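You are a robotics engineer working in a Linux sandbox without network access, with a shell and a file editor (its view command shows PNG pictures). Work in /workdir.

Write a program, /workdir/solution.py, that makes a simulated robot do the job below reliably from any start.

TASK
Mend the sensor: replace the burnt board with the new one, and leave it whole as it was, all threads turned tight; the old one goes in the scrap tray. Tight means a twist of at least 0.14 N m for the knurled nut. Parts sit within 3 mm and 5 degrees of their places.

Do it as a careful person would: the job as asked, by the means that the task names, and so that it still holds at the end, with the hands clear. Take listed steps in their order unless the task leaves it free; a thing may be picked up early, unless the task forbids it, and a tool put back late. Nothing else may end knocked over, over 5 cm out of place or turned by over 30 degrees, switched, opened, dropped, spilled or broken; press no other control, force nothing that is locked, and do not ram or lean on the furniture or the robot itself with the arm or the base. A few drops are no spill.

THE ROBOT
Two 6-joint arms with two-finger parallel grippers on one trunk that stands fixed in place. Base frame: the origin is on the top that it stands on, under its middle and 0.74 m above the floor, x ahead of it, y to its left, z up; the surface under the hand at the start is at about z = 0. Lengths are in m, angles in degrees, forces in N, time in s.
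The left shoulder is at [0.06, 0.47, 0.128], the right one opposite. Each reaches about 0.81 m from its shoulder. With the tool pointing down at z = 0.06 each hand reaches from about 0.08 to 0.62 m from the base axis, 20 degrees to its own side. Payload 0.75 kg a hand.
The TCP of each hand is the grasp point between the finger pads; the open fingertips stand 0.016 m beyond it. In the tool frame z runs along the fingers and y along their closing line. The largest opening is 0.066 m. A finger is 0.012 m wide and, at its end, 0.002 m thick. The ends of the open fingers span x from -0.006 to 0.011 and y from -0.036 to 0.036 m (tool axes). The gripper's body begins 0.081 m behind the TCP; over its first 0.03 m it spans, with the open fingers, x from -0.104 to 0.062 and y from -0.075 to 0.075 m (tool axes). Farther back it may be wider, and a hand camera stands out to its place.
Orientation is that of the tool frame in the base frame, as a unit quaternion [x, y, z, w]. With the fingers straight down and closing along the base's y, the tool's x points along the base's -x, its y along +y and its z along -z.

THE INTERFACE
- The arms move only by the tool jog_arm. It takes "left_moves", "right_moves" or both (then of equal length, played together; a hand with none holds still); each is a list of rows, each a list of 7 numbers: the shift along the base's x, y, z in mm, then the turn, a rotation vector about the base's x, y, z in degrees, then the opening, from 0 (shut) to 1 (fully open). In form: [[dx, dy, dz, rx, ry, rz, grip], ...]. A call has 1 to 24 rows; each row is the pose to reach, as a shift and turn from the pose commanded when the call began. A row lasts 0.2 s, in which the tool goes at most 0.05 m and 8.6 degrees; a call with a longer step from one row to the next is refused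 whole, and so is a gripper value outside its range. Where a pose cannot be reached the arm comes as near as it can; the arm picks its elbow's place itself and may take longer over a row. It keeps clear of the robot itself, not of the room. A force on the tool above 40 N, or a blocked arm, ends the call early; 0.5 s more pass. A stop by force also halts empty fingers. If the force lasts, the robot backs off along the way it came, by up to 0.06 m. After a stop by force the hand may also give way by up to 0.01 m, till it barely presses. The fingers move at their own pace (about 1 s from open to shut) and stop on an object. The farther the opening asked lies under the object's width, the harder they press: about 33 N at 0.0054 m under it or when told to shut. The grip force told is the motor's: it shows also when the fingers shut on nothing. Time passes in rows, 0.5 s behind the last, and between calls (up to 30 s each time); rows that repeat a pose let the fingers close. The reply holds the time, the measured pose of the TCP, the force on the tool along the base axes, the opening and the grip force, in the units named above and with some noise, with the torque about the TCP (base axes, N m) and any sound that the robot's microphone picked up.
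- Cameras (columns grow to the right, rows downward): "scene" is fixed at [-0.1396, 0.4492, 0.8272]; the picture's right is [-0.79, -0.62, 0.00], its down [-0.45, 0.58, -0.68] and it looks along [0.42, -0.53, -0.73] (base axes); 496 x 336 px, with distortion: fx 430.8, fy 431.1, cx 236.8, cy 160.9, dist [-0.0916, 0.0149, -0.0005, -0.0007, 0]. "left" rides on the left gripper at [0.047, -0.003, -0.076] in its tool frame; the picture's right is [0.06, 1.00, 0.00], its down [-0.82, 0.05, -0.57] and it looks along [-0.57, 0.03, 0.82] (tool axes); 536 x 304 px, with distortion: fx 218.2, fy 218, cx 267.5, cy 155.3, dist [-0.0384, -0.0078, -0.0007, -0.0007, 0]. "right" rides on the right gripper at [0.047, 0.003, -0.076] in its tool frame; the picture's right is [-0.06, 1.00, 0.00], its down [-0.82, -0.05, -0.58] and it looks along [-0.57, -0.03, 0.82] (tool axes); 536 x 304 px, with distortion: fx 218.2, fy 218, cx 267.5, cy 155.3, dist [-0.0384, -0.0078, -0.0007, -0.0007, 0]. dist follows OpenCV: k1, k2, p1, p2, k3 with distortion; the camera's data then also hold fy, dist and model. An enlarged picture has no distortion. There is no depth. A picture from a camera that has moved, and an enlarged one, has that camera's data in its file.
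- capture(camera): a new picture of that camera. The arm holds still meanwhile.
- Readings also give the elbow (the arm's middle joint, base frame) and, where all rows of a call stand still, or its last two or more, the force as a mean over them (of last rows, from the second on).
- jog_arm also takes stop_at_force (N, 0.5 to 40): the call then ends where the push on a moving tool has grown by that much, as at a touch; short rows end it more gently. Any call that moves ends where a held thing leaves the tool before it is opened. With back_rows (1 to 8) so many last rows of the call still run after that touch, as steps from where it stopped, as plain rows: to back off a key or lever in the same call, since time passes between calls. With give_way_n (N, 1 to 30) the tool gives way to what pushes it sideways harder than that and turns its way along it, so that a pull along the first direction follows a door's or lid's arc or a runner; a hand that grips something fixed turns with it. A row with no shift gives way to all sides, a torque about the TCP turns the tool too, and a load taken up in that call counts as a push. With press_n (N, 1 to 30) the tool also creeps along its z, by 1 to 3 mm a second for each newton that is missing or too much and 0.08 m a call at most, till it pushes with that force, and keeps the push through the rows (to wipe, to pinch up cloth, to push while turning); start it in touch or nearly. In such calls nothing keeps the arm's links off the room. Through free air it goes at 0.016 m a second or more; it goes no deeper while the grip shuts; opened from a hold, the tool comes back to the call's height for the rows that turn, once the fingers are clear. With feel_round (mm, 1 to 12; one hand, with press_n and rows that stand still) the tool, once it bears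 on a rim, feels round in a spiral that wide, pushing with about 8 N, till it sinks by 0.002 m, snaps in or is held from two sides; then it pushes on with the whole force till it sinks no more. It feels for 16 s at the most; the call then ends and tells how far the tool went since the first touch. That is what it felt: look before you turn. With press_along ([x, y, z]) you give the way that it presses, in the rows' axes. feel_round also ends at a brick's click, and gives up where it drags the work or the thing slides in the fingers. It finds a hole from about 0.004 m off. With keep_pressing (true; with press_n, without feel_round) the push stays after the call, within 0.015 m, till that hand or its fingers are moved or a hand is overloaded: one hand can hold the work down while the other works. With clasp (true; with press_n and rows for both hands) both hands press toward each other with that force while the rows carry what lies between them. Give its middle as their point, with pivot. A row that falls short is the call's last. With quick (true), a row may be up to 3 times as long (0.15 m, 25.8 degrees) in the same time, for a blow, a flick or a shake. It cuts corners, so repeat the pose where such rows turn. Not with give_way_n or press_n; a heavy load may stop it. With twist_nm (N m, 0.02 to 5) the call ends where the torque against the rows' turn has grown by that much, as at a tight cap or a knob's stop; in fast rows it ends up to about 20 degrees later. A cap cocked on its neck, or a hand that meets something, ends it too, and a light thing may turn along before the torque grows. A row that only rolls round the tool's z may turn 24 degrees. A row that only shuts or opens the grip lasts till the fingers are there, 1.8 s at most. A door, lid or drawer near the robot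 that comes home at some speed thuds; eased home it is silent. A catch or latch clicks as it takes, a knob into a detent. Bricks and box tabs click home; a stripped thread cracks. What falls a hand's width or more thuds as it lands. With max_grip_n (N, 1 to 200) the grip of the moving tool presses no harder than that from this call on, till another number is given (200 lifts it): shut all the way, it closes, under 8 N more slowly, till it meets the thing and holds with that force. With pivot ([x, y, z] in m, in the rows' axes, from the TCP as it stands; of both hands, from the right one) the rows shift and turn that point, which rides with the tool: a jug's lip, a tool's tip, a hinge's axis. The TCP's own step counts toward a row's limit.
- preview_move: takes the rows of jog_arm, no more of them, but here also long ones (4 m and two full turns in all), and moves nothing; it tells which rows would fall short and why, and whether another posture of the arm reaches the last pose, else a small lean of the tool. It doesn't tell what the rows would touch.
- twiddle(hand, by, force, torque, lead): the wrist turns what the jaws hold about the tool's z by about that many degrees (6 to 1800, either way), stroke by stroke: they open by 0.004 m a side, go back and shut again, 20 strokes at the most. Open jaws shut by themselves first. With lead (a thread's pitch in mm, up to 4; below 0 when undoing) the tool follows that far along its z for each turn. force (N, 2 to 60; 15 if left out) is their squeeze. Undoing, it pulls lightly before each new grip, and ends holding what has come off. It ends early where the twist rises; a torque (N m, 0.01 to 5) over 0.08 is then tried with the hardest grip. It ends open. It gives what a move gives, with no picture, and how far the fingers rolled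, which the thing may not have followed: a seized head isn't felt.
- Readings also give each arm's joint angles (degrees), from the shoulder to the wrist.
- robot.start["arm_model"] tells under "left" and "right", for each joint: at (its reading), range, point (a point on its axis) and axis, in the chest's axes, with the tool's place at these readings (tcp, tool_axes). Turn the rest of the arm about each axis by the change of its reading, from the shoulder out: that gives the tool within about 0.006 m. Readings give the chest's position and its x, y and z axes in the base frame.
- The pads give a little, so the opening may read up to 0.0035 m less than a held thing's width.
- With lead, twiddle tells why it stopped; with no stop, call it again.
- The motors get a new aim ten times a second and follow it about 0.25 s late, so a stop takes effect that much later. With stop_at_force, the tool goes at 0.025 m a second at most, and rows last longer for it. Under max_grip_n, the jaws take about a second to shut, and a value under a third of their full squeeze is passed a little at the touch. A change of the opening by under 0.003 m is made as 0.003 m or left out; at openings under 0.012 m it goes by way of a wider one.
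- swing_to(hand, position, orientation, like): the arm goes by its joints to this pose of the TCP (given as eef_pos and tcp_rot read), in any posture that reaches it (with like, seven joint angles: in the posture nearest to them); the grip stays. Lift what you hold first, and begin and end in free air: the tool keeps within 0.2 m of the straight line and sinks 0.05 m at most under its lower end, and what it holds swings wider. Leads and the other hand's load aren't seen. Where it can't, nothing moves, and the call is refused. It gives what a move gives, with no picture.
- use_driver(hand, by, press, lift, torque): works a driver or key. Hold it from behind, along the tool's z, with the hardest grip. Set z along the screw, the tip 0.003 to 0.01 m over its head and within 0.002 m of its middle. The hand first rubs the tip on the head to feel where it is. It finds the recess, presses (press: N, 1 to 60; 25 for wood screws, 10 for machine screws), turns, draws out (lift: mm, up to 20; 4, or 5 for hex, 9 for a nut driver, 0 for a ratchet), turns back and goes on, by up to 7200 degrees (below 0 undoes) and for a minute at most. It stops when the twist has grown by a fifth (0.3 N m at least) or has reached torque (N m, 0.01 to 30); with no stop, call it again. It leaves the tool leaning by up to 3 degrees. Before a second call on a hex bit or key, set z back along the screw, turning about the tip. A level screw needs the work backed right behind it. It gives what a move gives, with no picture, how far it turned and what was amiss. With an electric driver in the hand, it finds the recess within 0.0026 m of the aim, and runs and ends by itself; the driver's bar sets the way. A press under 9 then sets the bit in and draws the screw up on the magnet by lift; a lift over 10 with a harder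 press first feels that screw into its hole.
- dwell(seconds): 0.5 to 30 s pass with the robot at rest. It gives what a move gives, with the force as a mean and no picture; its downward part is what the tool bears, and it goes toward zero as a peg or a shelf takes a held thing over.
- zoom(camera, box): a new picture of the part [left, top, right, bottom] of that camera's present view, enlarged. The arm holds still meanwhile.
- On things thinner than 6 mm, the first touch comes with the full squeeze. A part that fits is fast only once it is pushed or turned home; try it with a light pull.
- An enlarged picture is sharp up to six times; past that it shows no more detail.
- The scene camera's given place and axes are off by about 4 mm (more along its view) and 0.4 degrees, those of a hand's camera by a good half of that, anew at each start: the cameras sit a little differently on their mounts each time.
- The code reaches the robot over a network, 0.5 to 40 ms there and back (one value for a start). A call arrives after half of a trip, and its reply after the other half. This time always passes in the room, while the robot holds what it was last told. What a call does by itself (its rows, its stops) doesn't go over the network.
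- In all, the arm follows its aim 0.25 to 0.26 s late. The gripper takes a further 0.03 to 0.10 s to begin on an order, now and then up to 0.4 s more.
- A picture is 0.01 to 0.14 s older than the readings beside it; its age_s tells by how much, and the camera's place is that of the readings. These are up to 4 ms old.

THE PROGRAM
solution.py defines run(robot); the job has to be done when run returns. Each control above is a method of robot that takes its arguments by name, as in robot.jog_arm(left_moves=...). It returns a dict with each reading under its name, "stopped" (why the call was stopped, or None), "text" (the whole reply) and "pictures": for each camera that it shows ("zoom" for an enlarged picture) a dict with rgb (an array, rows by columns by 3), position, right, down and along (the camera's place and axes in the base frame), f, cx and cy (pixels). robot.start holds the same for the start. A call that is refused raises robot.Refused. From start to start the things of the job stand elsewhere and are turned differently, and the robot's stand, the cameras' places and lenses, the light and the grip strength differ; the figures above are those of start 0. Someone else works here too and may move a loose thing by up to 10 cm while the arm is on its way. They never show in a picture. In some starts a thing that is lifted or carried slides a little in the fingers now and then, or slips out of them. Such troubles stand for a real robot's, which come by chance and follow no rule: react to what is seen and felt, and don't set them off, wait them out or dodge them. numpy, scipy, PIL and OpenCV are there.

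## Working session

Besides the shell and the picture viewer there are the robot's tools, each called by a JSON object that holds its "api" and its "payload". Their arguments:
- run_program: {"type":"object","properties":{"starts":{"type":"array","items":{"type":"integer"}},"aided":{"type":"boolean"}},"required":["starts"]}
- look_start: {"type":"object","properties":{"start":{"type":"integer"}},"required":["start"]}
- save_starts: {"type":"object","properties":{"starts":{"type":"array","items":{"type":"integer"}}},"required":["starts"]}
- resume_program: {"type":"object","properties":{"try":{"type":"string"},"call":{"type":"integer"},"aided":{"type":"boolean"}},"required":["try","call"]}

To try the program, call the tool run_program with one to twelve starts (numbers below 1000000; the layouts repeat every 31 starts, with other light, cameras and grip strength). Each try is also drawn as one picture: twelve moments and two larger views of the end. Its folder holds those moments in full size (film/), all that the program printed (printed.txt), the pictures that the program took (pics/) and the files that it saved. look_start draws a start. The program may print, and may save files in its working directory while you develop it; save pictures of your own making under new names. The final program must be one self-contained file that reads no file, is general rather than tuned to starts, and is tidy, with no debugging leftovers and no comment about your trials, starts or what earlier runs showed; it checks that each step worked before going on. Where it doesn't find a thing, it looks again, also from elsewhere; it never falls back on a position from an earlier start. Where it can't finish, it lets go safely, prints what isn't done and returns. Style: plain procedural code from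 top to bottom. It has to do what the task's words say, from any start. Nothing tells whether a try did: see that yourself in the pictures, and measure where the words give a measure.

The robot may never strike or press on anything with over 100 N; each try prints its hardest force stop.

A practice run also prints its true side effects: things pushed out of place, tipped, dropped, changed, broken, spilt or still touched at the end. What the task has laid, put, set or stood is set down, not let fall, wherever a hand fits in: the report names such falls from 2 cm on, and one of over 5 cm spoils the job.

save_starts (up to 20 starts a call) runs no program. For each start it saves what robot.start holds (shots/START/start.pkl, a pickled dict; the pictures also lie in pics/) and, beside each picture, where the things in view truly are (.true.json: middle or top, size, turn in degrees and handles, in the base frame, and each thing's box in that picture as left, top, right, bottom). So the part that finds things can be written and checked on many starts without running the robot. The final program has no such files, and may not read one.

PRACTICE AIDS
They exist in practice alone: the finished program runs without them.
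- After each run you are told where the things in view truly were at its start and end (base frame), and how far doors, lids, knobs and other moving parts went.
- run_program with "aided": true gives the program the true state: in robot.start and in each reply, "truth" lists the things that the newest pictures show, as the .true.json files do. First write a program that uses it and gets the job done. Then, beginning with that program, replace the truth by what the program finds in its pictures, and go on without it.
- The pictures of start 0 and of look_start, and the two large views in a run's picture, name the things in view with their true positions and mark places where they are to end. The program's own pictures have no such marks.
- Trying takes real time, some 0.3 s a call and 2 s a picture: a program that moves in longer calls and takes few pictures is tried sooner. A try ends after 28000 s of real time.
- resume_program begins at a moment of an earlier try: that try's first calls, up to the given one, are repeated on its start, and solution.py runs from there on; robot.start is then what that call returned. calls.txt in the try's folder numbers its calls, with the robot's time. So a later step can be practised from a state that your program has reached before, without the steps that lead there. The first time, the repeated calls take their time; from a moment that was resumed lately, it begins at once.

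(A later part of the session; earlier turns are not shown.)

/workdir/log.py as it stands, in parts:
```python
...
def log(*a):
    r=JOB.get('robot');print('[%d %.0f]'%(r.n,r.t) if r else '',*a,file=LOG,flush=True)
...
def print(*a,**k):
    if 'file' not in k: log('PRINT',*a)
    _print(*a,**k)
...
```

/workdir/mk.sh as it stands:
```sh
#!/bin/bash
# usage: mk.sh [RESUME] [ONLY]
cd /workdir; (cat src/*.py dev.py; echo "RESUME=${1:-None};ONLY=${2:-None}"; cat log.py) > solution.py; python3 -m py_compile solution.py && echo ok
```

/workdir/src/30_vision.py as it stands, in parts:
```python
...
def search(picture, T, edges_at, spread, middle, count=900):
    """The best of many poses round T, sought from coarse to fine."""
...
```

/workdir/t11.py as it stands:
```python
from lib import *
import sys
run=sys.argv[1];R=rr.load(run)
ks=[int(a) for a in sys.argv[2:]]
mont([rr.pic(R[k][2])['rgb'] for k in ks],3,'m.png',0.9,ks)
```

View /workdir/m.png

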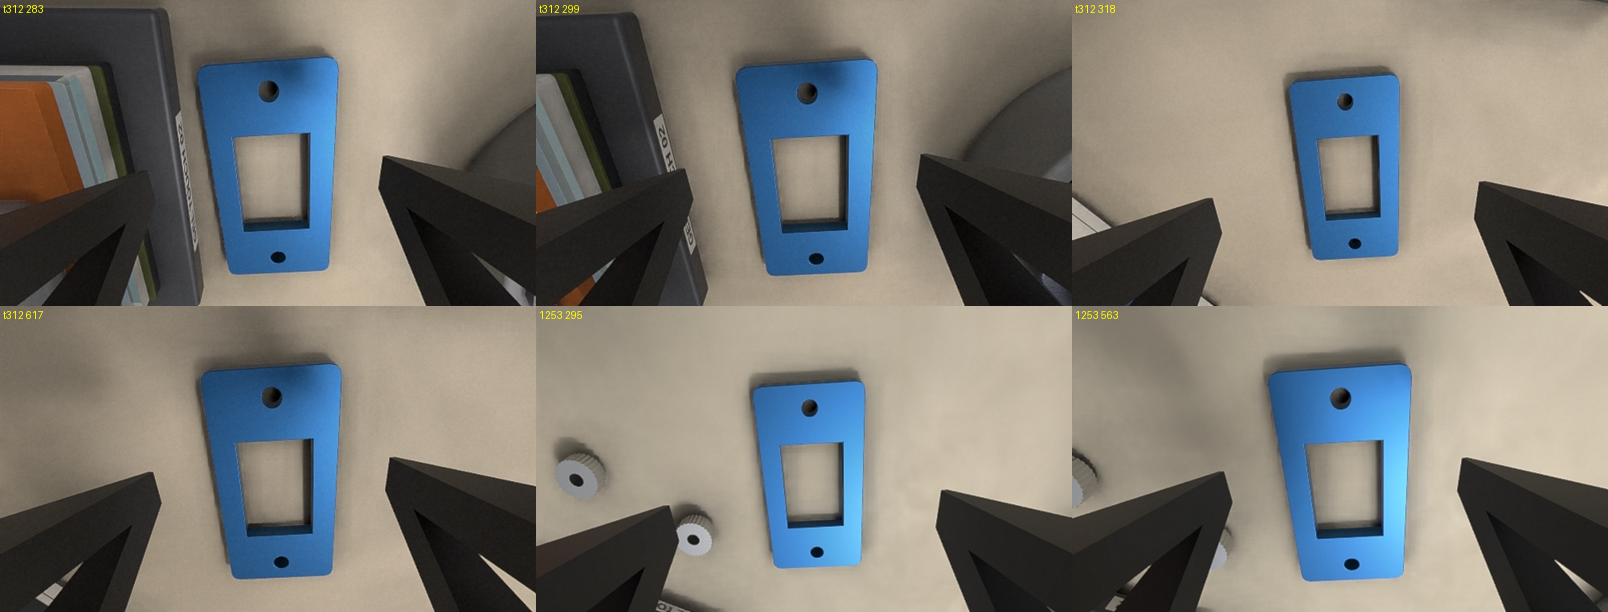

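```bash
cd /workdir && cp -r src old/src_045 && ./mk.sh None None
```

```text
ok
```

{"api": "run_program", "payload": {"starts": [1550,1552,1553,1555,1556,1558,1559,1560,1562,1566,1569,1570], "aided": true}}

```text
start 1550: the program ran to its end; ended at 1168 s after 1001 calls; force stops 0; side effects: none; picture: runs/045_start1550/film.png
truly, at the start (base frame, m): sensor base middle [0.186, 0.066, 0.041], turned -121.0 degrees; board middle [0.331, 0.262, 0.008], turned -96.0 degrees; lamp frame middle [0.186, 0.066, 0.036], turned -121.0 degrees; acrylic window middle [0.186, 0.066, 0.047], turned -121.0 degrees; gel carrier middle [0.186, 0.066, 0.06], turned -121.0 degrees; sensor bezel middle [0.186, 0.066, 0.063], turned -121.0 degrees; knurled nut middle [0.205, 0.098, 0.073], turned -121.0 degrees; knurled nut middle [0.166, 0.033, 0.073], turned -121.0 degrees; burnt board middle [0.186, 0.066, 0.028], turned -121.0 degrees; scrap top [0.312, -0.247, 0.004], turned -110.0 degrees; touch sensor leaflet middle [0.534, 0.088, 0.133], turned -81.0 degrees; scrap tray middle [0.312, -0.247, 0.013], turned -110.0 degrees; backdrop cloth middle [0.324, 0.508, 0.02], its own corners [[0.223, 0.583, 0.005], [0.269, 0.487, 0.001], [0.374, 0.417, 0.001], [0.364, 0.628, 0.001]], 28% lying open
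truly, at the end (base frame, m): sensor base middle [0.184, 0.069, 0.041], turned -119.0 degrees; board middle [0.184, 0.068, 0.027], turned -119.0 degrees; lamp frame middle [0.184, 0.068, 0.036], turned -119.0 degrees; acrylic window middle [0.184, 0.068, 0.047], turned -119.0 degrees; gel carrier middle [0.184, 0.069, 0.06], turned -119.0 degrees; sensor bezel middle [0.184, 0.068, 0.063], turned -119.0 degrees; knurled nut middle [0.202, 0.102, 0.073], turned 115.0 degrees; knurled nut middle [0.166, 0.036, 0.073], turned 130.0 degrees; burnt board middle [0.313, -0.246, 0.012], turned -111.0 degrees; scrap top [0.312, -0.247, 0.004], turned -110.0 degrees; backdrop cloth middle [0.324, 0.508, 0.02], its own corners [[0.223, 0.583, 0.005], [0.269, 0.487, 0.001], [0.374, 0.417, 0.001], [0.364, 0.628, 0.001]], 28% lying open; scrap tray middle [0.312, -0.247, 0.013], turned -110.0 degrees
Trying again: the gel carrier slipped from the fingers
Trying again: the lamp frame slipped from the fingers
The sensor is mended, both nuts are tight and the burnt board is in the scrap tray.

start 1552: the program ran to its end; ended at 1137 s after 973 calls; force stops 0; side effects: none; picture: runs/045_start1552/film.png
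truly, at the start (base frame, m): sensor base middle [0.144, -0.151, 0.041], turned -133.0 degrees; board middle [0.311, 0.21, 0.008], turned -89.0 degrees; lamp frame middle [0.144, -0.151, 0.036], turned -133.0 degrees; acrylic window middle [0.144, -0.151, 0.047], turned -133.0 degrees; gel carrier middle [0.144, -0.151, 0.06], turned -133.0 degrees; sensor bezel middle [0.144, -0.151, 0.063], turned -133.0 degrees; knurled nut middle [0.171, -0.123, 0.073], turned -133.0 degrees; knurled nut middle [0.118, -0.179, 0.073], turned -133.0 degrees; burnt board middle [0.144, -0.151, 0.028], turned -133.0 degrees; scrap top [0.334, -0.361, 0.004], turned -120.0 degrees; backdrop cloth middle [0.324, 0.408, 0.02], its own corners [[0.223, 0.483, 0.005], [0.269, 0.387, 0.001], [0.374, 0.317, 0.001], [0.364, 0.528, 0.001]], 28% lying open; scrap tray middle [0.334, -0.361, 0.013], turned -120.0 degrees
truly, at the end (base frame, m): sensor base middle [0.145, -0.152, 0.041], turned -134.0 degrees; board middle [0.145, -0.153, 0.027], turned -134.0 degrees; lamp frame middle [0.145, -0.152, 0.036], turned -133.0 degrees; acrylic window middle [0.145, -0.152, 0.047], turned -134.0 degrees; gel carrier middle [0.145, -0.152, 0.06], turned -134.0 degrees; sensor bezel middle [0.145, -0.153, 0.063], turned -134.0 degrees; knurled nut middle [0.171, -0.125, 0.073], turned 122.0 degrees; knurled nut middle [0.118, -0.18, 0.073], turned 140.0 degrees; burnt board middle [0.333, -0.361, 0.012], turned -119.0 degrees; scrap top [0.334, -0.361, 0.004], turned -120.0 degrees; backdrop cloth middle [0.324, 0.408, 0.02], its own corners [[0.223, 0.483, 0.005], [0.269, 0.387, 0.001], [0.374, 0.317, 0.001], [0.364, 0.528, 0.001]], 28% lying open; scrap tray middle [0.334, -0.361, 0.013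], turned -120.0 degrees
Trying again: the fingers did not get the far nut
The sensor is mended, both nuts are tight and the burnt board is in the scrap tray.

start 1553: the program ran to its end; ended at 1168 s after 998 calls; force stops 0; side effects: none; picture: runs/045_start1553/film.png
truly, at the start (base frame, m): sensor base middle [0.222, 0.017, 0.041], turned -112.0 degrees; board middle [0.328, 0.316, 0.008], turned -89.0 degrees; lamp frame middle [0.222, 0.017, 0.036], turned -112.0 degrees; acrylic window middle [0.222, 0.017, 0.047], turned -112.0 degrees; gel carrier middle [0.222, 0.017, 0.06], turned -112.0 degrees; sensor bezel middle [0.222, 0.017, 0.063], turned -112.0 degrees; knurled nut middle [0.236, 0.053, 0.073], turned -112.0 degrees; knurled nut middle [0.208, -0.018, 0.073], turned -112.0 degrees; burnt board middle [0.222, 0.017, 0.028], turned -112.0 degrees; scrap top [0.319, -0.239, 0.004], turned -67.0 degrees; touch sensor leaflet middle [0.531, 0.128, 0.133], turned -83.0 degrees; scrap tray middle [0.319, -0.239, 0.013], turned -67.0 degrees
truly, at the end (base frame, m): sensor base middle [0.218, 0.02, 0.041], turned -116.0 degrees; board middle [0.218, 0.02, 0.027], turned -116.0 degrees; lamp frame middle [0.218, 0.019, 0.036], turned -116.0 degrees; acrylic window middle [0.218, 0.019, 0.047], turned -116.0 degrees; gel carrier middle [0.218, 0.019, 0.06], turned -116.0 degrees; sensor bezel middle [0.218, 0.02, 0.063], turned -116.0 degrees; knurled nut middle [0.234, 0.054, 0.073], turned 135.0 degrees; knurled nut middle [0.202, -0.015, 0.073], turned 134.0 degrees; burnt board middle [0.32, -0.242, 0.012], turned -67.0 degrees; scrap top [0.319, -0.239, 0.004], turned -67.0 degrees; backdrop cloth middle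 [0.324, 0.508, 0.02], its own corners [[0.223, 0.583, 0.005], [0.269, 0.487, 0.001], [0.374, 0.417, 0.001], [0.364, 0.628, 0.001]], 28% lying open; scrap tray middle [0.319, -0.239, 0.013], turned -67.0 degrees
The sensor is mended, both nuts are tight and the burnt board is in the scrap tray.

start 1555: the program ran to its end; ended at 1075 s after 905 calls; force stops 0; side effects: none; picture: runs/045_start1555/film.png
truly, at the start (base frame, m): sensor base middle [0.143, -0.044, 0.041], turned -115.0 degrees; board middle [0.302, 0.282, 0.008], turned -96.0 degrees; acrylic window middle [0.143, -0.044, 0.047], turned -115.0 degrees; gel carrier middle [0.143, -0.044, 0.06], turned -115.0 degrees; sensor bezel middle [0.143, -0.044, 0.063], turned -115.0 degrees; knurled nut middle [0.159, -0.009, 0.073], turned -115.0 degrees; knurled nut middle [0.126, -0.078, 0.073], turned -115.0 degrees; burnt board middle [0.143, -0.044, 0.028], turned -115.0 degrees; scrap top [0.304, -0.238, 0.004], turned -106.0 degrees; touch sensor leaflet middle [0.548, 0.041, 0.133], turned -77.0 degrees; scrap tray middle [0.304, -0.238, 0.013], turned -106.0 degrees
truly, at the end (base frame, m): sensor base middle [0.143, -0.044, 0.041], turned -115.0 degrees; board middle [0.142, -0.044, 0.027], turned -115.0 degrees; acrylic window middle [0.143, -0.043, 0.047], turned -115.0 degrees; gel carrier middle [0.142, -0.043, 0.06], turned -116.0 degrees; sensor bezel middle [0.143, -0.043, 0.063], turned -116.0 degrees; knurled nut middle [0.159, -0.009, 0.073], turned -176.0 degrees; knurled nut middle [0.126, -0.078, 0.073], turned 179.0 degrees; burnt board middle [0.303, -0.238, 0.012], turned -106.0 degrees; scrap top [0.304, -0.238, 0.004], turned -106.0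 degrees; backdrop cloth middle [0.324, 0.508, 0.02], its own corners [[0.223, 0.583, 0.005], [0.269, 0.487, 0.001], [0.374, 0.417, 0.001], [0.364, 0.628, 0.001]], 28% lying open; scrap tray middle [0.304, -0.238, 0.013], turned -106.0 degrees
Trying again: the window slipped from the fingers
The sensor is mended, both nuts are tight and the burnt board is in the scrap tray.

start 1556: the program ran to its end; ended at 1019 s after 879 calls; force stops 0; side effects: gs nut1 is still touched; picture: runs/045_start1556/film.png
truly, at the start (base frame, m): sensor base middle [0.159, -0.037, 0.041], turned -143.0 degrees; board middle [0.304, 0.295, 0.008], turned -92.0 degrees; lamp frame middle [0.159, -0.037, 0.036], turned -143.0 degrees; acrylic window middle [0.159, -0.037, 0.047], turned -143.0 degrees; gel carrier middle [0.159, -0.037, 0.06], turned -143.0 degrees; sensor bezel middle [0.159, -0.037, 0.063], turned -143.0 degrees; knurled nut middle [0.189, -0.014, 0.073], turned -143.0 degrees; knurled nut middle [0.128, -0.06, 0.073], turned -143.0 degrees; burnt board middle [0.159, -0.037, 0.028], turned -143.0 degrees; scrap top [0.334, -0.193, 0.004], turned -60.0 degrees; scrap tray middle [0.334, -0.193, 0.013], turned -60.0 degrees; touch sensor leaflet middle [0.547, 0.061, 0.133], turned -92.0 degrees
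truly, at the end (base frame, m): sensor base middle [0.161, -0.039, 0.041], turned -145.0 degrees; board middle [0.161, -0.04, 0.028], turned -145.0 degrees; lamp frame middle [0.162, -0.039, 0.036], turned -145.0 degrees; acrylic window middle [0.162, -0.039, 0.047], turned -145.0 degrees; gel carrier middle [0.161, -0.038, 0.06], turned -145.0 degrees; sensor bezel middle [0.161, -0.039, 0.063], turned -145.0 degrees; knurled nut middle [0.192, -0.017, 0.073], turned 131.0 degrees; knurled nut middle [0.082, -0.183, 0.143], turned -161.0 degrees; burnt board middle [0.335, -0.192, 0.012], turned -60.0 degrees; scrap top [0.334, -0.193, 0.004], turned -60.0 degrees; backdrop cloth middle [0.324, 0.508, 0.02], its own corners [[0.223, 0.583, 0.005], [0.269, 0.487, 0.001], [0.374, 0.417, 0.001], [0.364, 0.628, 0.001]], 28% lying open; scrap tray middle [0.334, -0.193, 0.013], turned -60.0 degrees
Trying again: the far nut does not go onto the studs
Trying again: the far nut met something where it was to be set down
Trying again: the far nut met something where it was to be set down
Trying again: a place is out of the right arm's reach
Trying again: a place is out of the right arm's reach
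Trying again: a place is out of the right arm's reach
Trying again: a place is out of the right arm's reach
Stopped: too many mishaps with the far nut. Not done: the far nut is not on the sensor.
In clearing the hands: a place is out of the right arm's reach
In clearing the hands: a place is out of the right arm's reach
In clearing the hands: a place is out of the right arm's reach

start 1558: the program ran to its end; ended at 1076 s after 920 calls; force stops 0; side effects: none; picture: runs/045_start1558/film.png
truly, at the start (base frame, m): sensor base middle [0.156, 0.015, 0.041], turned -130.0 degrees; board middle [0.332, 0.251, 0.008], turned -107.0 degrees; lamp frame middle [0.156, 0.015, 0.036], turned -130.0 degrees; acrylic window middle [0.156, 0.015, 0.047], turned -130.0 degrees; gel carrier middle [0.156, 0.015, 0.06], turned -130.0 degrees; sensor bezel middle [0.156, 0.015, 0.063], turned -130.0 degrees; knurled nut middle [0.18, 0.044, 0.073], turned -130.0 degrees; knurled nut middle [0.131, -0.014, 0.073], turned -130.0 degrees; burnt board middle [0.156, 0.015, 0.028], turned -130.0 degrees; scrap top [0.298, -0.201, 0.004], turned -113.0 degrees; scrap tray middle [0.298, -0.201, 0.013], turned -113.0 degrees; touch sensor leaflet middle [0.53, 0.04, 0.133], turned -97.0 degrees; backdrop cloth middle [0.324, 0.508, 0.02], its own corners [[0.223, 0.583, 0.005], [0.269, 0.487, 0.001], [0.374, 0.417, 0.001], [0.364, 0.628, 0.001]], 28% lying open
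truly, at the end (base frame, m): sensor base middle [0.156, 0.014, 0.041], turned -130.0 degrees; board middle [0.155, 0.015, 0.027], turned -130.0 degrees; lamp frame middle [0.156, 0.015, 0.036], turned -130.0 degrees; acrylic window middle [0.156, 0.014, 0.047], turned -130.0 degrees; gel carrier middle [0.155, 0.014, 0.06], turned -130.0 degrees; sensor bezel middle [0.156, 0.015, 0.063], turned -130.0 degrees; knurled nut middle [0.18, 0.043, 0.073], turned 123.0 degrees; knurled nut middle [0.131, -0.015, 0.073], turned 120.0 degrees; burnt board middle [0.299, -0.199, 0.012], turned -113.0 degrees; scrap top [0.299, -0.201, 0.004], turned -113.0 degrees; backdrop cloth middle [0.324, 0.508, 0.02], its own corners [[0.223, 0.583, 0.005], [0.269, 0.487, 0.001], [0.374, 0.417, 0.001], [0.364, 0.628, 0.001]], 28% lying open; scrap tray middle [0.299, -0.201, 0.013], turned -113.0 degrees
The sensor is mended, both nuts are tight and the burnt board is in the scrap tray.

start 1559: the program ran to its end; ended at 1138 s after 900 calls; force stops 0; side effects: none; picture: runs/045_start1559/film.png
truly, at the start (base frame, m): sensor base middle [0.143, 0.142, 0.041], turned -139.0 degrees; board middle [0.29, 0.269, 0.008], turned -106.0 degrees; lamp frame middle [0.143, 0.142, 0.036], turned -139.0 degrees; acrylic window middle [0.143, 0.142, 0.047], turned -139.0 degrees; gel carrier middle [0.143, 0.142, 0.06], turned -139.0 degrees; sensor bezel middle [0.143, 0.142, 0.063], turned -139.0 degrees; knurled nut middle [0.171, 0.167, 0.073], turned -139.0 degrees; knurled nut middle [0.114, 0.117, 0.073], turned -139.0 degrees; burnt board middle [0.143, 0.142, 0.028], turned -139.0 degrees; scrap top [0.333, -0.124, 0.004], turned -83.0 degrees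; backdrop cloth middle [0.324, 0.508, 0.02], its own corners [[0.223, 0.583, 0.005], [0.269, 0.487, 0.001], [0.374, 0.417, 0.001], [0.364, 0.628, 0.001]], 28% lying open; scrap tray middle [0.333, -0.124, 0.013], turned -83.0 degrees
truly, at the end (base frame, m): sensor base middle [0.142, 0.143, 0.041], turned -140.0 degrees; board middle [0.142, 0.143, 0.027], turned -139.0 degrees; lamp frame middle [0.142, 0.143, 0.036], turned -140.0 degrees; acrylic window middle [0.142, 0.143, 0.047], turned -140.0 degrees; gel carrier middle [0.141, 0.142, 0.06], turned -140.0 degrees; sensor bezel middle [0.141, 0.143, 0.063], turned -140.0 degrees; knurled nut middle [0.171, 0.168, 0.073], turned 104.0 degrees; knurled nut middle [0.113, 0.118, 0.073], turned 103.0 degrees; burnt board middle [0.332, -0.124, 0.012], turned -83.0 degrees; scrap top [0.333, -0.124, 0.004], turned -83.0 degrees; backdrop cloth middle [0.324, 0.508, 0.02], its own corners [[0.223, 0.583, 0.005], [0.269, 0.487, 0.001], [0.374, 0.417, 0.001], [0.364, 0.628, 0.001]], 28% lying open
The sensor is mended, both nuts are tight and the burnt board is in the scrap tray.

start 1560: the program ran to its end; ended at 1130 s after 969 calls; force stops 0; side effects: none; picture: runs/045_start1560/film.png
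truly, at the start (base frame, m): sensor base middle [0.149, -0.041, 0.041], turned -134.0 degrees; board middle [0.291, 0.3, 0.008], turned -92.0 degrees; lamp frame middle [0.149, -0.041, 0.036], turned -134.0 degrees; acrylic window middle [0.149, -0.041, 0.047], turned -134.0 degrees; gel carrier middle [0.149, -0.041, 0.06], turned -134.0 degrees; sensor bezel middle [0.149, -0.041, 0.063], turned -134.0 degrees; knurled nut middle [0.176, -0.014, 0.073], turned -134.0 degrees; knurled nut middle [0.123, -0.069, 0.073], turned -134.0 degrees; burnt board middle [0.149, -0.041, 0.028], turned -134.0 degrees; scrap top [0.282, -0.213, 0.004], turned -100.0 degrees; scrap tray middle [0.282, -0.213, 0.013], turned -100.0 degrees; touch sensor leaflet middle [0.529, 0.148, 0.133], turned -100.0 degrees
truly, at the end (base frame, m): sensor base middle [0.15, -0.043, 0.041], turned -135.0 degrees; board middle [0.15, -0.042, 0.027], turned -135.0 degrees; lamp frame middle [0.15, -0.042, 0.036], turned -135.0 degrees; acrylic window middle [0.15, -0.042, 0.047], turned -136.0 degrees; gel carrier middle [0.15, -0.042, 0.06], turned -136.0 degrees; sensor bezel middle [0.15, -0.042, 0.063], turned -136.0 degrees; knurled nut middle [0.177, -0.016, 0.073], turned 121.0 degrees; knurled nut middle [0.123, -0.07, 0.073], turned 127.0 degrees; burnt board middle [0.294, -0.226, 0.012], turned -102.0 degrees; scrap top [0.294, -0.225, 0.004], turned -102.0 degrees; backdrop cloth middle [0.324, 0.508, 0.02], its own corners [[0.223, 0.583, 0.005], [0.269, 0.487, 0.001], [0.374, 0.417, 0.001], [0.364, 0.628, 0.001]], 28% lying open; scrap tray middle [0.294, -0.225, 0.013], turned -102.0 degrees; touch sensor leaflet middle [0.529, 0.148, 0.133], turned -100.0 degrees
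Trying again: the gel carrier slipped from the fingers
Trying again: the fingers met something on their way down
The sensor is mended, both nuts are tight and the burnt board is in the scrap tray.

start 1562: the program ran to its end; ended at 1184 s after 1006 calls; force stops 0; side effects: none; picture: runs/045_start1562/film.png
truly, at the start (base frame, m): sensor base middle [0.157, 0.077, 0.041], turned -126.0 degrees; board middle [0.32, 0.244, 0.008], turned -105.0 degrees; lamp frame middle [0.157, 0.077, 0.036], turned -126.0 degrees; acrylic window middle [0.157, 0.077, 0.047], turned -126.0 degrees; gel carrier middle [0.157, 0.077, 0.06], turned -126.0 degrees; sensor bezel middle [0.157, 0.077, 0.063], turned -126.0 degrees; knurled nut middle [0.179, 0.108, 0.073], turned -126.0 degrees; knurled nut middle [0.134, 0.046, 0.073], turned -126.0 degrees; burnt board middle [0.157, 0.077, 0.028], turned -126.0 degrees; scrap top [0.301, -0.188, 0.004], turned -129.0 degrees; scrap tray middle [0.301, -0.188, 0.013], turned -129.0 degrees; backdrop cloth middle [0.324, 0.458, 0.02], its own corners [[0.223, 0.533, 0.005], [0.269, 0.437, 0.001], [0.374, 0.367, 0.001], [0.364, 0.578, 0.001]], 28% lying open; touch sensor leaflet middle [0.54, 0.126, 0.133], turned -89.0 degrees
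truly, at the end (base frame, m): sensor base middle [0.155, 0.079, 0.041], turned -126.0 degrees; board middle [0.155, 0.079, 0.027], turned -126.0 degrees; lamp frame middle [0.156, 0.079, 0.036], turned -126.0 degrees; acrylic window middle [0.155, 0.079, 0.047], turned -126.0 degrees; gel carrier middle [0.155, 0.078, 0.06], turned -126.0 degrees; sensor bezel middle [0.155, 0.079, 0.063], turned -127.0 degrees; knurled nut middle [0.177, 0.109, 0.073], turned 114.0 degrees; knurled nut middle [0.133, 0.048, 0.073], turned 125.0 degrees; burnt board middle [0.299, -0.188, 0.012], turned -129.0 degrees; scrap top [0.301, -0.188, 0.004], turned -129.0 degrees; backdrop cloth middle [0.324, 0.458, 0.02], its own corners [[0.223, 0.533, 0.005], [0.269, 0.437, 0.001], [0.374, 0.367, 0.001], [0.364, 0.578, 0.001]], 28% lying open; scrap tray middle [0.301, -0.188, 0.013], turned -129.0 degrees
Trying again: the gel carrier slipped from the fingers
The sensor is mended, both nuts are tight and the burnt board is in the scrap tray.

start 1566: the program ran to its end; ended at 1190 s after 966 calls; force stops 0; side effects: none; picture: runs/045_start1566/film.png
truly, at the start (base frame, m): sensor base middle [0.11, 0.196, 0.041], turned -137.0 degrees; board middle [0.294, 0.298, 0.008], turned -90.0 degrees; lamp frame middle [0.11, 0.196, 0.036], turned -137.0 degrees; acrylic window middle [0.11, 0.196, 0.047], turned -137.0 degrees; gel carrier middle [0.11, 0.196, 0.06], turned -137.0 degrees; sensor bezel middle [0.11, 0.196, 0.063], turned -137.0 degrees; knurled nut middle [0.138, 0.222, 0.073], turned -137.0 degrees; knurled nut middle [0.083, 0.17, 0.073], turned -137.0 degrees; burnt board middle [0.11, 0.196, 0.028], turned -137.0 degrees;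 scrap top [0.268, -0.2, 0.004], turned -60.0 degrees; scrap tray middle [0.268, -0.2, 0.013], turned -60.0 degrees; backdrop cloth middle [0.324, 0.508, 0.02], its own corners [[0.223, 0.583, 0.005], [0.269, 0.487, 0.001], [0.374, 0.417, 0.001], [0.364, 0.628, 0.001]], 28% lying open; touch sensor leaflet middle [0.554, 0.133, 0.133], turned -92.0 degrees
truly, at the end (base frame, m): sensor base middle [0.109, 0.199, 0.041], turned -136.0 degrees; board middle [0.109, 0.2, 0.027], turned -136.0 degrees; lamp frame middle [0.109, 0.198, 0.036], turned -136.0 degrees; acrylic window middle [0.109, 0.198, 0.047], turned -136.0 degrees; gel carrier middle [0.108, 0.199, 0.06], turned -137.0 degrees; sensor bezel middle [0.109, 0.198, 0.063], turned -137.0 degrees; knurled nut middle [0.136, 0.225, 0.073], turned 101.0 degrees; knurled nut middle [0.081, 0.172, 0.073], turned 113.0 degrees; burnt board middle [0.269, -0.199, 0.012], turned -60.0 degrees; scrap top [0.268, -0.2, 0.004], turned -60.0 degrees; backdrop cloth middle [0.324, 0.508, 0.02], its own corners [[0.223, 0.583, 0.005], [0.269, 0.487, 0.001], [0.374, 0.417, 0.001], [0.364, 0.628, 0.001]], 28% lying open; scrap tray middle [0.268, -0.2, 0.013], turned -60.0 degrees
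Trying again: the bezel slipped from the fingers
The sensor is mended, both nuts are tight and the burnt board is in the scrap tray.

start 1569: the program ran to its end; ended at 1091 s after 882 calls; force stops 0; side effects: none; picture: runs/045_start1569/film.png
truly, at the start (base frame, m): sensor base middle [0.154, 0.129, 0.041], turned -127.0 degrees; board middle [0.327, 0.257, 0.008], turned -106.0 degrees; lamp frame middle [0.154, 0.129, 0.036], turned -127.0 degrees; acrylic window middle [0.154, 0.129, 0.047], turned -127.0 degrees; gel carrier middle [0.154, 0.129, 0.06], turned -127.0 degrees; sensor bezel middle [0.154, 0.129, 0.063], turned -127.0 degrees; knurled nut middle [0.176, 0.159, 0.073], turned -127.0 degrees; knurled nut middle [0.131, 0.098, 0.073], turned -127.0 degrees; burnt board middle [0.154, 0.129, 0.028], turned -127.0 degrees; scrap top [0.289, -0.174, 0.004], turned -90.0 degrees; backdrop cloth middle [0.324, 0.508, 0.02], its own corners [[0.223, 0.583, 0.005], [0.269, 0.487, 0.001], [0.374, 0.417, 0.001], [0.364, 0.628, 0.001]], 28% lying open; touch sensor leaflet middle [0.541, 0.151, 0.133], turned -87.0 degrees; scrap tray middle [0.289, -0.174, 0.013], turned -90.0 degrees
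truly, at the end (base frame, m): sensor base middle [0.153, 0.129, 0.041], turned -127.0 degrees; board middle [0.154, 0.13, 0.027], turned -127.0 degrees; lamp frame middle [0.153, 0.128, 0.036], turned -127.0 degrees; acrylic window middle [0.153, 0.129, 0.047], turned -127.0 degrees; gel carrier middle [0.153, 0.129, 0.06], turned -127.0 degrees; sensor bezel middle [0.153, 0.129, 0.063], turned -127.0 degrees; knurled nut middle [0.176, 0.16, 0.073], turned 126.0 degrees; knurled nut middle [0.13, 0.099, 0.073], turned 121.0 degrees; burnt board middle [0.285, -0.173, 0.012], turned -91.0 degrees; scrap top [0.284, -0.173, 0.004], turned -91.0 degrees; backdrop cloth middle [0.324, 0.508, 0.02], its own corners [[0.223, 0.583, 0.005], [0.269, 0.487, 0.001], [0.374, 0.417, 0.001], [0.364, 0.628, 0.001]], 28% lying open; scrap tray middle [0.284, -0.173, 0.013], turned -91.0 degrees; touch sensor leaflet middle [0.541, 0.151, 0.133], turned -87.0 degrees
The sensor is mended, both nuts are tight and the burnt board is in the scrap tray.

start 1570: the program ran to its end; ended at 1146 s after 974 calls; force stops 0; side effects: none; picture: runs/045_start1570/film.png
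truly, at the start (base frame, m): sensor base middle [0.345, 0.093, 0.041], turned -76.0 degrees; board middle [0.285, 0.286, 0.008], turned -82.0 degrees; lamp frame middle [0.345, 0.093, 0.036], turned -76.0 degrees; acrylic window middle [0.345, 0.093, 0.047], turned -76.0 degrees; gel carrier middle [0.345, 0.093, 0.06], turned -76.0 degrees; sensor bezel middle [0.345, 0.093, 0.063], turned -76.0 degrees; knurled nut middle [0.336, 0.13, 0.073], turned -76.0 degrees; knurled nut middle [0.354, 0.057, 0.073], turned -76.0 degrees; burnt board middle [0.345, 0.093, 0.028], turned -76.0 degrees; scrap top [0.277, -0.201, 0.004], turned -74.0 degrees; scrap tray middle [0.277, -0.201, 0.013], turned -74.0 degrees; touch sensor leaflet middle [0.548, 0.039, 0.133], turned -98.0 degrees; backdrop cloth middle [0.324, 0.508, 0.02], its own corners [[0.223, 0.583, 0.005], [0.269, 0.487, 0.001], [0.374, 0.417, 0.001], [0.364, 0.628, 0.001]], 28% lying open
truly, at the end (base frame, m): sensor base middle [0.342, 0.095, 0.041], turned -78.0 degrees; board middle [0.343, 0.095, 0.027], turned -78.0 degrees; lamp frame middle [0.343, 0.095, 0.036], turned -78.0 degrees; acrylic window middle [0.342, 0.095, 0.047], turned -77.0 degrees; gel carrier middle [0.342, 0.095, 0.06], turned -78.0 degrees; sensor bezel middle [0.342, 0.095, 0.063], turned -78.0 degrees; knurled nut middle [0.334, 0.132, 0.073], turned -173.0 degrees; knurled nut middle [0.351, 0.058, 0.073], turned -169.0 degrees; burnt board middle [0.278, -0.201, 0.012], turned -74.0 degrees; scrap top [0.277, -0.2, 0.004], turned -74.0 degrees; backdrop cloth middle [0.324, 0.508, 0.02], its own corners [[0.223, 0.583, 0.005], [0.269, 0.487, 0.001], [0.374, 0.417, 0.001], [0.364, 0.628, 0.001]], 28% lying open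; scrap tray middle [0.277, -0.2, 0.013], turned -74.0 degrees
The sensor is mended, both nuts are tight and the burnt board is in the scrap tray.
```

```bash
cd /workdir && n=$(grep -n "STEP 14" runs/045_start1556/log.txt | head -1 | cut -d: -f1); sed -n "$n,\$p" runs/045_start1556/log.txt | sed -E 's/\[\(192, -17, 67, 131.0, 0\), /[/' | cut -c1-180 | head -130
```

```text
[772 904] STEP 14 fasten far nut
[775 906]    rec 0.78 n701 (-1.2 -0.9 -0.1 0.1 -1.0 0.5) tilt 1.0
[777 908]    rec 0.80 n700 (2.7 -0.0 -0.9 0.1 -0.9 0.1) tilt 0.9
[777 908]  located right sensor (161.6 -41.2 -1.1 34.6) [(161, -39, 0, -145.0, 0)] {'near nut': np.float64(68.2)} 6
[780 910]    rec 0.91 n97 (0.7 -0.3 -0.8) yaw -112 tipped 0
[782 912]    rec 0.89 n95 (0.4 1.0 0.0) yaw -112 tipped 0
[782 912]  located right far nut (192.0 -140.0 -0.8 -111.6) [(190, -139, 0, 179.0, 0)]  6
[782 912]   down (192.7 -138.2 18.2) open 42
[784 915]   settle True (0.9 0.5 0.1 0.2 0.0 0.0)
[785 916]   go z2 (1.7 0.9 0.3 0.1 -0.1 0.1) F(0.0 1.2 3.4) Tz0.04 w41.8 
[786 917]   settle True (-0.4 0.2 -0.0 -0.2 0.3 -0.2)
[788 919]   shut far nut (191.5 -138.2 17.9) F(-1.4 -1.6 0.9) Tz-0.02 w17.7 
[789 920]   go z17 (0.4 0.2 0.4 -0.0 -0.0 0.1) F(-0.9 0.8 -5.7) Tz-0.05 w17.7 
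[792 923]    rec 0.84 n373 (1.3 0.6 2.0 0.1 -0.5 -0.5) tilt 0.5
[792 923]  glanced sensor
[795 925]    rec 0.58 n60 (-0.5 0.3 0.8 0.5 0.9 -0.0) tilt 1.0
[795 925]   grasp True (0.9 0.3 -17.9 0.7 1.3 0.2) [(130, -60, 97, 147.0, 0)] [(161, -39, 0, -145.0, 0)]
[797 928]   settle True (0.4 -0.0 -0.3 -0.2 -0.3 0.0)
[797 928]   from (131.8 -61.7 102.5)
[799 931]   swing 91.8 (132.7 -63.3 99.0) F(-2.0 -10.7 18.9) Tz0.02 w17.7 
[800 931]    rec 0.82 n62 (0.0 0.1 0.3 -0.4 0.3 -0.0) tilt 0.4
[800 931]   grasp True (0.9 0.3 -17.6 0.3 1.6 0.2) [(130, -63, 82, 147.0, 1)] [(161, -39, 0, -145.0, 0)]
[801 932]   go z93 (-0.7 -1.0 0.2 -0.2 0.0 0.1) F(-0.1 0.8 -5.3) Tz0.00 w17.7 
[803 933]    rec 0.54 n62 (0.0 -0.1 0.0 -0.2 -0.0 0.0) tilt 0.3
[803 933]   grasp True (1.0 0.3 -17.5 0.1 1.6 0.2) [(128, -62, 96, 147.0, 2)] [(161, -39, 0, -145.0, 0)]
[809 938]   settle True (0.4 0.1 0.2 -0.0 0.3 -0.3)
[809 938]   from (131.8 -61.4 102.7)
[811 941]   swing 91.4 (131.3 -61.8 98.4) F(-0.2 -3.4 17.7) Tz0.08 w17.7 
[812 941]    rec 0.79 n63 (-0.1 -0.0 0.5 0.0 1.7 0.0) tilt 1.0
[812 941]   grasp True (0.9 0.3 -17.1 0.1 3.3 0.2) [(128, -61, 82, 147.0, 0)] [(161, -39, 0, -145.0, 0)]
[813 943]   go z92 (0.4 0.7 0.5 0.0 -0.1 -0.0) F(0.1 1.0 -5.9) Tz-0.04 w17.7 
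[815 943]    rec 0.59 n63 (0.1 0.0 0.1 0.1 -0.2 0.0) tilt 0.1
[815 943]   grasp True (1.0 0.3 -17.0 0.2 3.1 0.2) [(127, -62, 95, 147.0, 1)] [(161, -39, 0, -145.0, 0)]
[818 946]   settle True (-0.3 0.1 -0.5 -0.2 0.5 0.1)
[818 946]   from (130.5 -61.8 101.2)
[820 949]   swing 90.8 (128.7 -63.3 94.8) F(0.6 -3.5 19.1) Tz0.06 w17.7 
[821 949]    rec 0.52 n64 (0.9 -0.1 0.9 -0.5 4.8 0.0) tilt 3.6
[821 949]   grasp True (2.0 0.2 -16.2 -0.3 7.9 0.2) [(125, -63, 77, 146.0, 16)] [(161, -39, 0, -145.0, 0)]
[822 951]   go z92 (0.2 0.3 0.4 -0.1 -0.1 0.3) F(-0.3 0.7 -5.1) Tz0.02 w17.7 
[824 952]    rec 0.71 n64 (0.8 -0.1 3.5 0.4 4.0 0.0) tilt 4.2
[824 952]   grasp True (3.3 0.1 -12.8 0.2 11.9 0.2) [(130, -60, 95, 146.0, 19)] [(161, -39, 0, -145.0, 0)]
[827 955]   settle True (0.5 0.1 0.4 -0.3 0.0 -0.1)
[827 955]   from (136.7 -58.2 97.2)
[829 958]   swing 85.8 (140.1 -57.0 84.1) F(-0.1 -3.8 9.1) Tz-0.01 w17.4 
[830 958]    rec 0.35 n69 (0.1 -1.8 -0.8 0.1 1.4 -0.0) tilt 1.2
[830 958]    rec 0.34 n56 (-9.8 0.1 0.6 0.2 16.2 0.0) tilt 15.4
[830 958]    rec 0.76 n59 (-2.9 0.3 1.2 -0.6 -51.2 -0.0) tilt 52.0
[830 958]   grasp True (0.7 0.5 -11.1 -0.4 -39.3 0.2) [(139, -55, 67, 137.0, 53)] [(161, -39, 0, -145.0, 0)]
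[831 960]   go z87 (0.2 0.8 -2.5 -0.2 -0.1 -0.2) F(0.4 0.6 -5.2) Tz-0.04 w17.4 
[833 962]    rec 0.99 n61 (-0.4 0.0 -0.1 0.0 0.0 -0.0) tilt 0.7
[833 962]   grasp True (0.5 0.5 -11.4 -0.3 -39.3 0.2) [(126, -65, 96, 146.0, 2)] [(161, -39, 0, -145.0, 0)]
[835 964]   settle True (-0.4 -0.1 -0.7 0.2 -0.2 0.1)
[835 964]   from (124.7 -66.9 93.3)
[837 968]   swing 83.1 (125.2 -65.3 88.7) F(0.1 -11.3 20.1) Tz0.07 w15.8 
[838 968]    rec 0.88 n55 (-0.1 0.1 1.5 -0.0 0.4 -0.0) tilt 1.6
[838 968]   grasp True (-0.5 0.5 -10.3 -0.4 -38.9 0.2) [(124, -63, 82, 147.0, 1)] [(161, -39, 0, -145.0, 0)]
[839 969]   go z84 (0.5 0.1 -0.6 -0.0 -0.4 0.4) F(0.2 0.4 -6.2) Tz0.15 w15.8 
[841 970]    rec 1.01 n55 (0.2 -0.1 0.1 -0.1 0.1 0.0) tilt 0.6
[841 970]   grasp True (-0.4 0.4 -10.1 -0.5 -38.8 0.1) [(122, -62, 95, 146.0, 1)] [(161, -39, 0, -145.0, 0)]
[850 977]   settle True (-0.2 -0.3 0.3 0.1 0.2 -0.1)
[850 977]   from (123.7 -65.0 92.9)
[852 980]   swing 81.5 (126.4 -59.7 88.5) F(-1.2 -11.1 16.9) Tz0.03 w15.8 
[853 980]    rec 0.91 n55 (0.0 0.0 0.1 0.1 0.1 -0.0) tilt 1.0
[853 980]   grasp True (-0.5 0.4 -10.0 -0.4 -38.7 0.1) [(125, -57, 82, 146.0, 1)] [(161, -39, 0, -145.0, 0)]
[854 981]   go z83 (1.1 1.7 0.9 0.1 -0.1 0.2) F(-0.3 1.4 -4.6) Tz0.00 w15.8 
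[854 981] PRINT Trying again: the far nut does not go onto the studs
[856 984]   go z105 (1.0 2.0 0.6 0.0 -0.5 0.1) F(-0.1 0.2 -5.0) Tz0.12 w15.8 
[856 984]  spot far nut (250.0 -100.0 -117.2)
[859 987]    rec 0.91 n55 (0.1 -0.0 -0.0 0.1 -0.2 -0.0) tilt 0.2
[859 987]   grasp True (-0.4 0.4 -10.0 -0.3 -38.9 0.2) [(246, -104, 40, 174.0, 1)] [(161, -39, 0, -145.0, 0)]
[861 993]   go z-10 (4.3 3.9 13.5 1.9 -1.2 -1.1) F(-1.9 -11.1 23.1) Tz0.06 w15.8 
[861 993] PRINT Trying again: the far nut met something where it was to be set down
[863 998]   go z105 (-3.6 1.5 -1.3 0.6 1.1 0.3) F(1.0 0.1 -6.4) Tz-0.01 w15.8 
[863 998]  spot far nut (280.0 -10.0 -115.5)
[864 999]   go z105 (-6.6 1.2 -5.2 0.4 1.2 0.5) F(-2.6 -5.4 -1.5) Tz0.01 w15.8 
[866 1000]    rec 0.83 n55 (0.0 -0.1 0.0 0.1 0.1 0.0) tilt 0.2
[866 1000]   grasp True (-0.4 0.4 -9.9 -0.2 -38.8 0.2) [(275, -11, 42, 175.0, 1)] [(161, -39, 0, -145.0, 0)]
[868 1004]   go z-10 (3.1 4.1 16.6 2.2 -0.5 -0.9) F(-6.0 -11.2 24.7) Tz1.01 w15.8 
[868 1004] PRINT Trying again: the far nut met something where it was to be set down
[870 1009]   go z105 (-2.9 -0.1 -5.7 -0.9 0.1 1.1) F(0.3 1.9 -4.9) Tz0.03 w15.8 
[870 1009]  spot far nut (90.0 -180.0 -95.9)
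[871 1011] PRINT Trying again: a place is out of the right arm's reach
[873 1013]   go z112 (0.2 -0.8 0.9 -0.3 -0.1 0.4) F(-1.3 1.6 -5.7) Tz-0.04 w15.8 
[873 1013]  spot far nut (90.0 -180.0 -95.9)
[873 1013] PRINT Trying again: a place is out of the right arm's reach
[875 1015]   go z118 (-1.3 0.4 -0.3 -0.2 -0.2 0.6) F(-0.8 0.3 -5.4) Tz0.01 w15.8 
[875 1015]  spot far nut (90.0 -180.0 -95.9)
[875 1015] PRINT Trying again: a place is out of the right arm's reach
[877 1017]   go z122 (-0.1 0.9 0.0 -0.0 -0.1 0.5) F(-1.5 0.9 -5.7) Tz-0.03 w15.8 
[877 1017]  spot far nut (90.0 -180.0 -95.9)
[877 1017] PRINT Trying again: a place is out of the right arm's reach
[877 1017] Traceback (most recent call last):
  File "solution.py", line 1817, in mend
    try: _mend(job)
         ~~~~~^^^^^
  File "solution.py", line 1673, in mend
    persist(job, fasten, name)
    ~~~~~~~^^^^^^^^^^^^^^^^^^^
  File "solution.py", line 1796, in persist
    _persist(job,step,name,*d)
    ~~~~~~~~^^^^^^^^^^^^^^^^^^
  File "solution.py", line 1628, in persist
    raise Trouble("too many mishaps with the %s" % name)
<run_path>.Trouble: too many mishaps with the far nut

[877 1017] PRINT Stopped: too many mishaps with the far nut. Not done: the far nut is not on the sensor.
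[879 1019]   go z126 (-1.1 0.2 0.6 -0.1 0.2 0.5) F(0.2 1.4 -5.0) Tz-0.02 w15.8 
[879 1019]  spot far nut (90.0 -180.0 -95.9)
[879 1019] PRINT In clearing the hands: a place is out of the right arm's reach
[879 1019] PRINT In clearing the hands: a place is out of the right arm's reach
[879 1019] PRINT In clearing the hands: a place is out of the right arm's reach
[879 1019] END
```

```bash
cd /workdir && python3 - <<'E'
import glob,re,collections,numpy as np
out=[]
for f in sorted(glob.glob('runs/03[567]_*/log.txt')+glob.glob('runs/04[0245]_*/log.txt')):
    cur=None;best={}
    for l in open(f):
        m=re.search(r'STEP (\d+) \w+ (.*)',l)
        if m: cur=m.group(1)+' '+m.group(2).strip()
        m=re.search(r'grasp True \(([^)]*)\)',l)
        if m:
            v=np.array(m.group(1).split(),float)
            t=np.hypot(v[3],v[4])
            if t>7 and t>best.get(cur,(0,))[0]: best[cur]=(t,v)
    for k,(t,v) in best.items(): print(f.split('/')[1],k,v)
E
sed -n '/STEP 14/,$p' runs/045_start1556/log.txt | grep -c . ; ls runs/045_start1556/job1[34]*; python3 t11.py 045_start1556 795 800 803 812 815 821 824 830 833
```

```text
035_start6 13 the near nut on [ -3.4   0.1 -18.7  -0.1   8.2  -0.4]
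036_start1 14 the far nut on [ -4.7  -0.2 -15.5  -0.1  24.1   0.2]
036_start8 14 the far nut on [ -4.    0.1 -18.7   0.1   8.    0.1]
037_start326 13 near nut [ -0.6  -0.2 -18.8   0.  -14.8   0.2]
037_start336 8 new board sensor [ -3.2  -0.  -15.3   0.3   8.9   0.1]
037_start339 9 lamp frame sensor [ 10.6   0.1 -30.4   0.   33.1  -0.1]
040_start626 14 far nut [ -2.7   0.3 -25.2   0.2 -11.9   0.4]
040_start628 14 far nut [ -4.6   0.2 -17.5   0.5  14.4   0.1]
042_start939 13 near nut [  3.1   0.1 -17.4   2.3 -16.4   0.2]
045_start1556 14 far nut [  0.7   0.5 -11.1  -0.4 -39.3   0.2]
111
runs/045_start1556/job13_636.pkl
runs/045_start1556/job14_772.pkl
```

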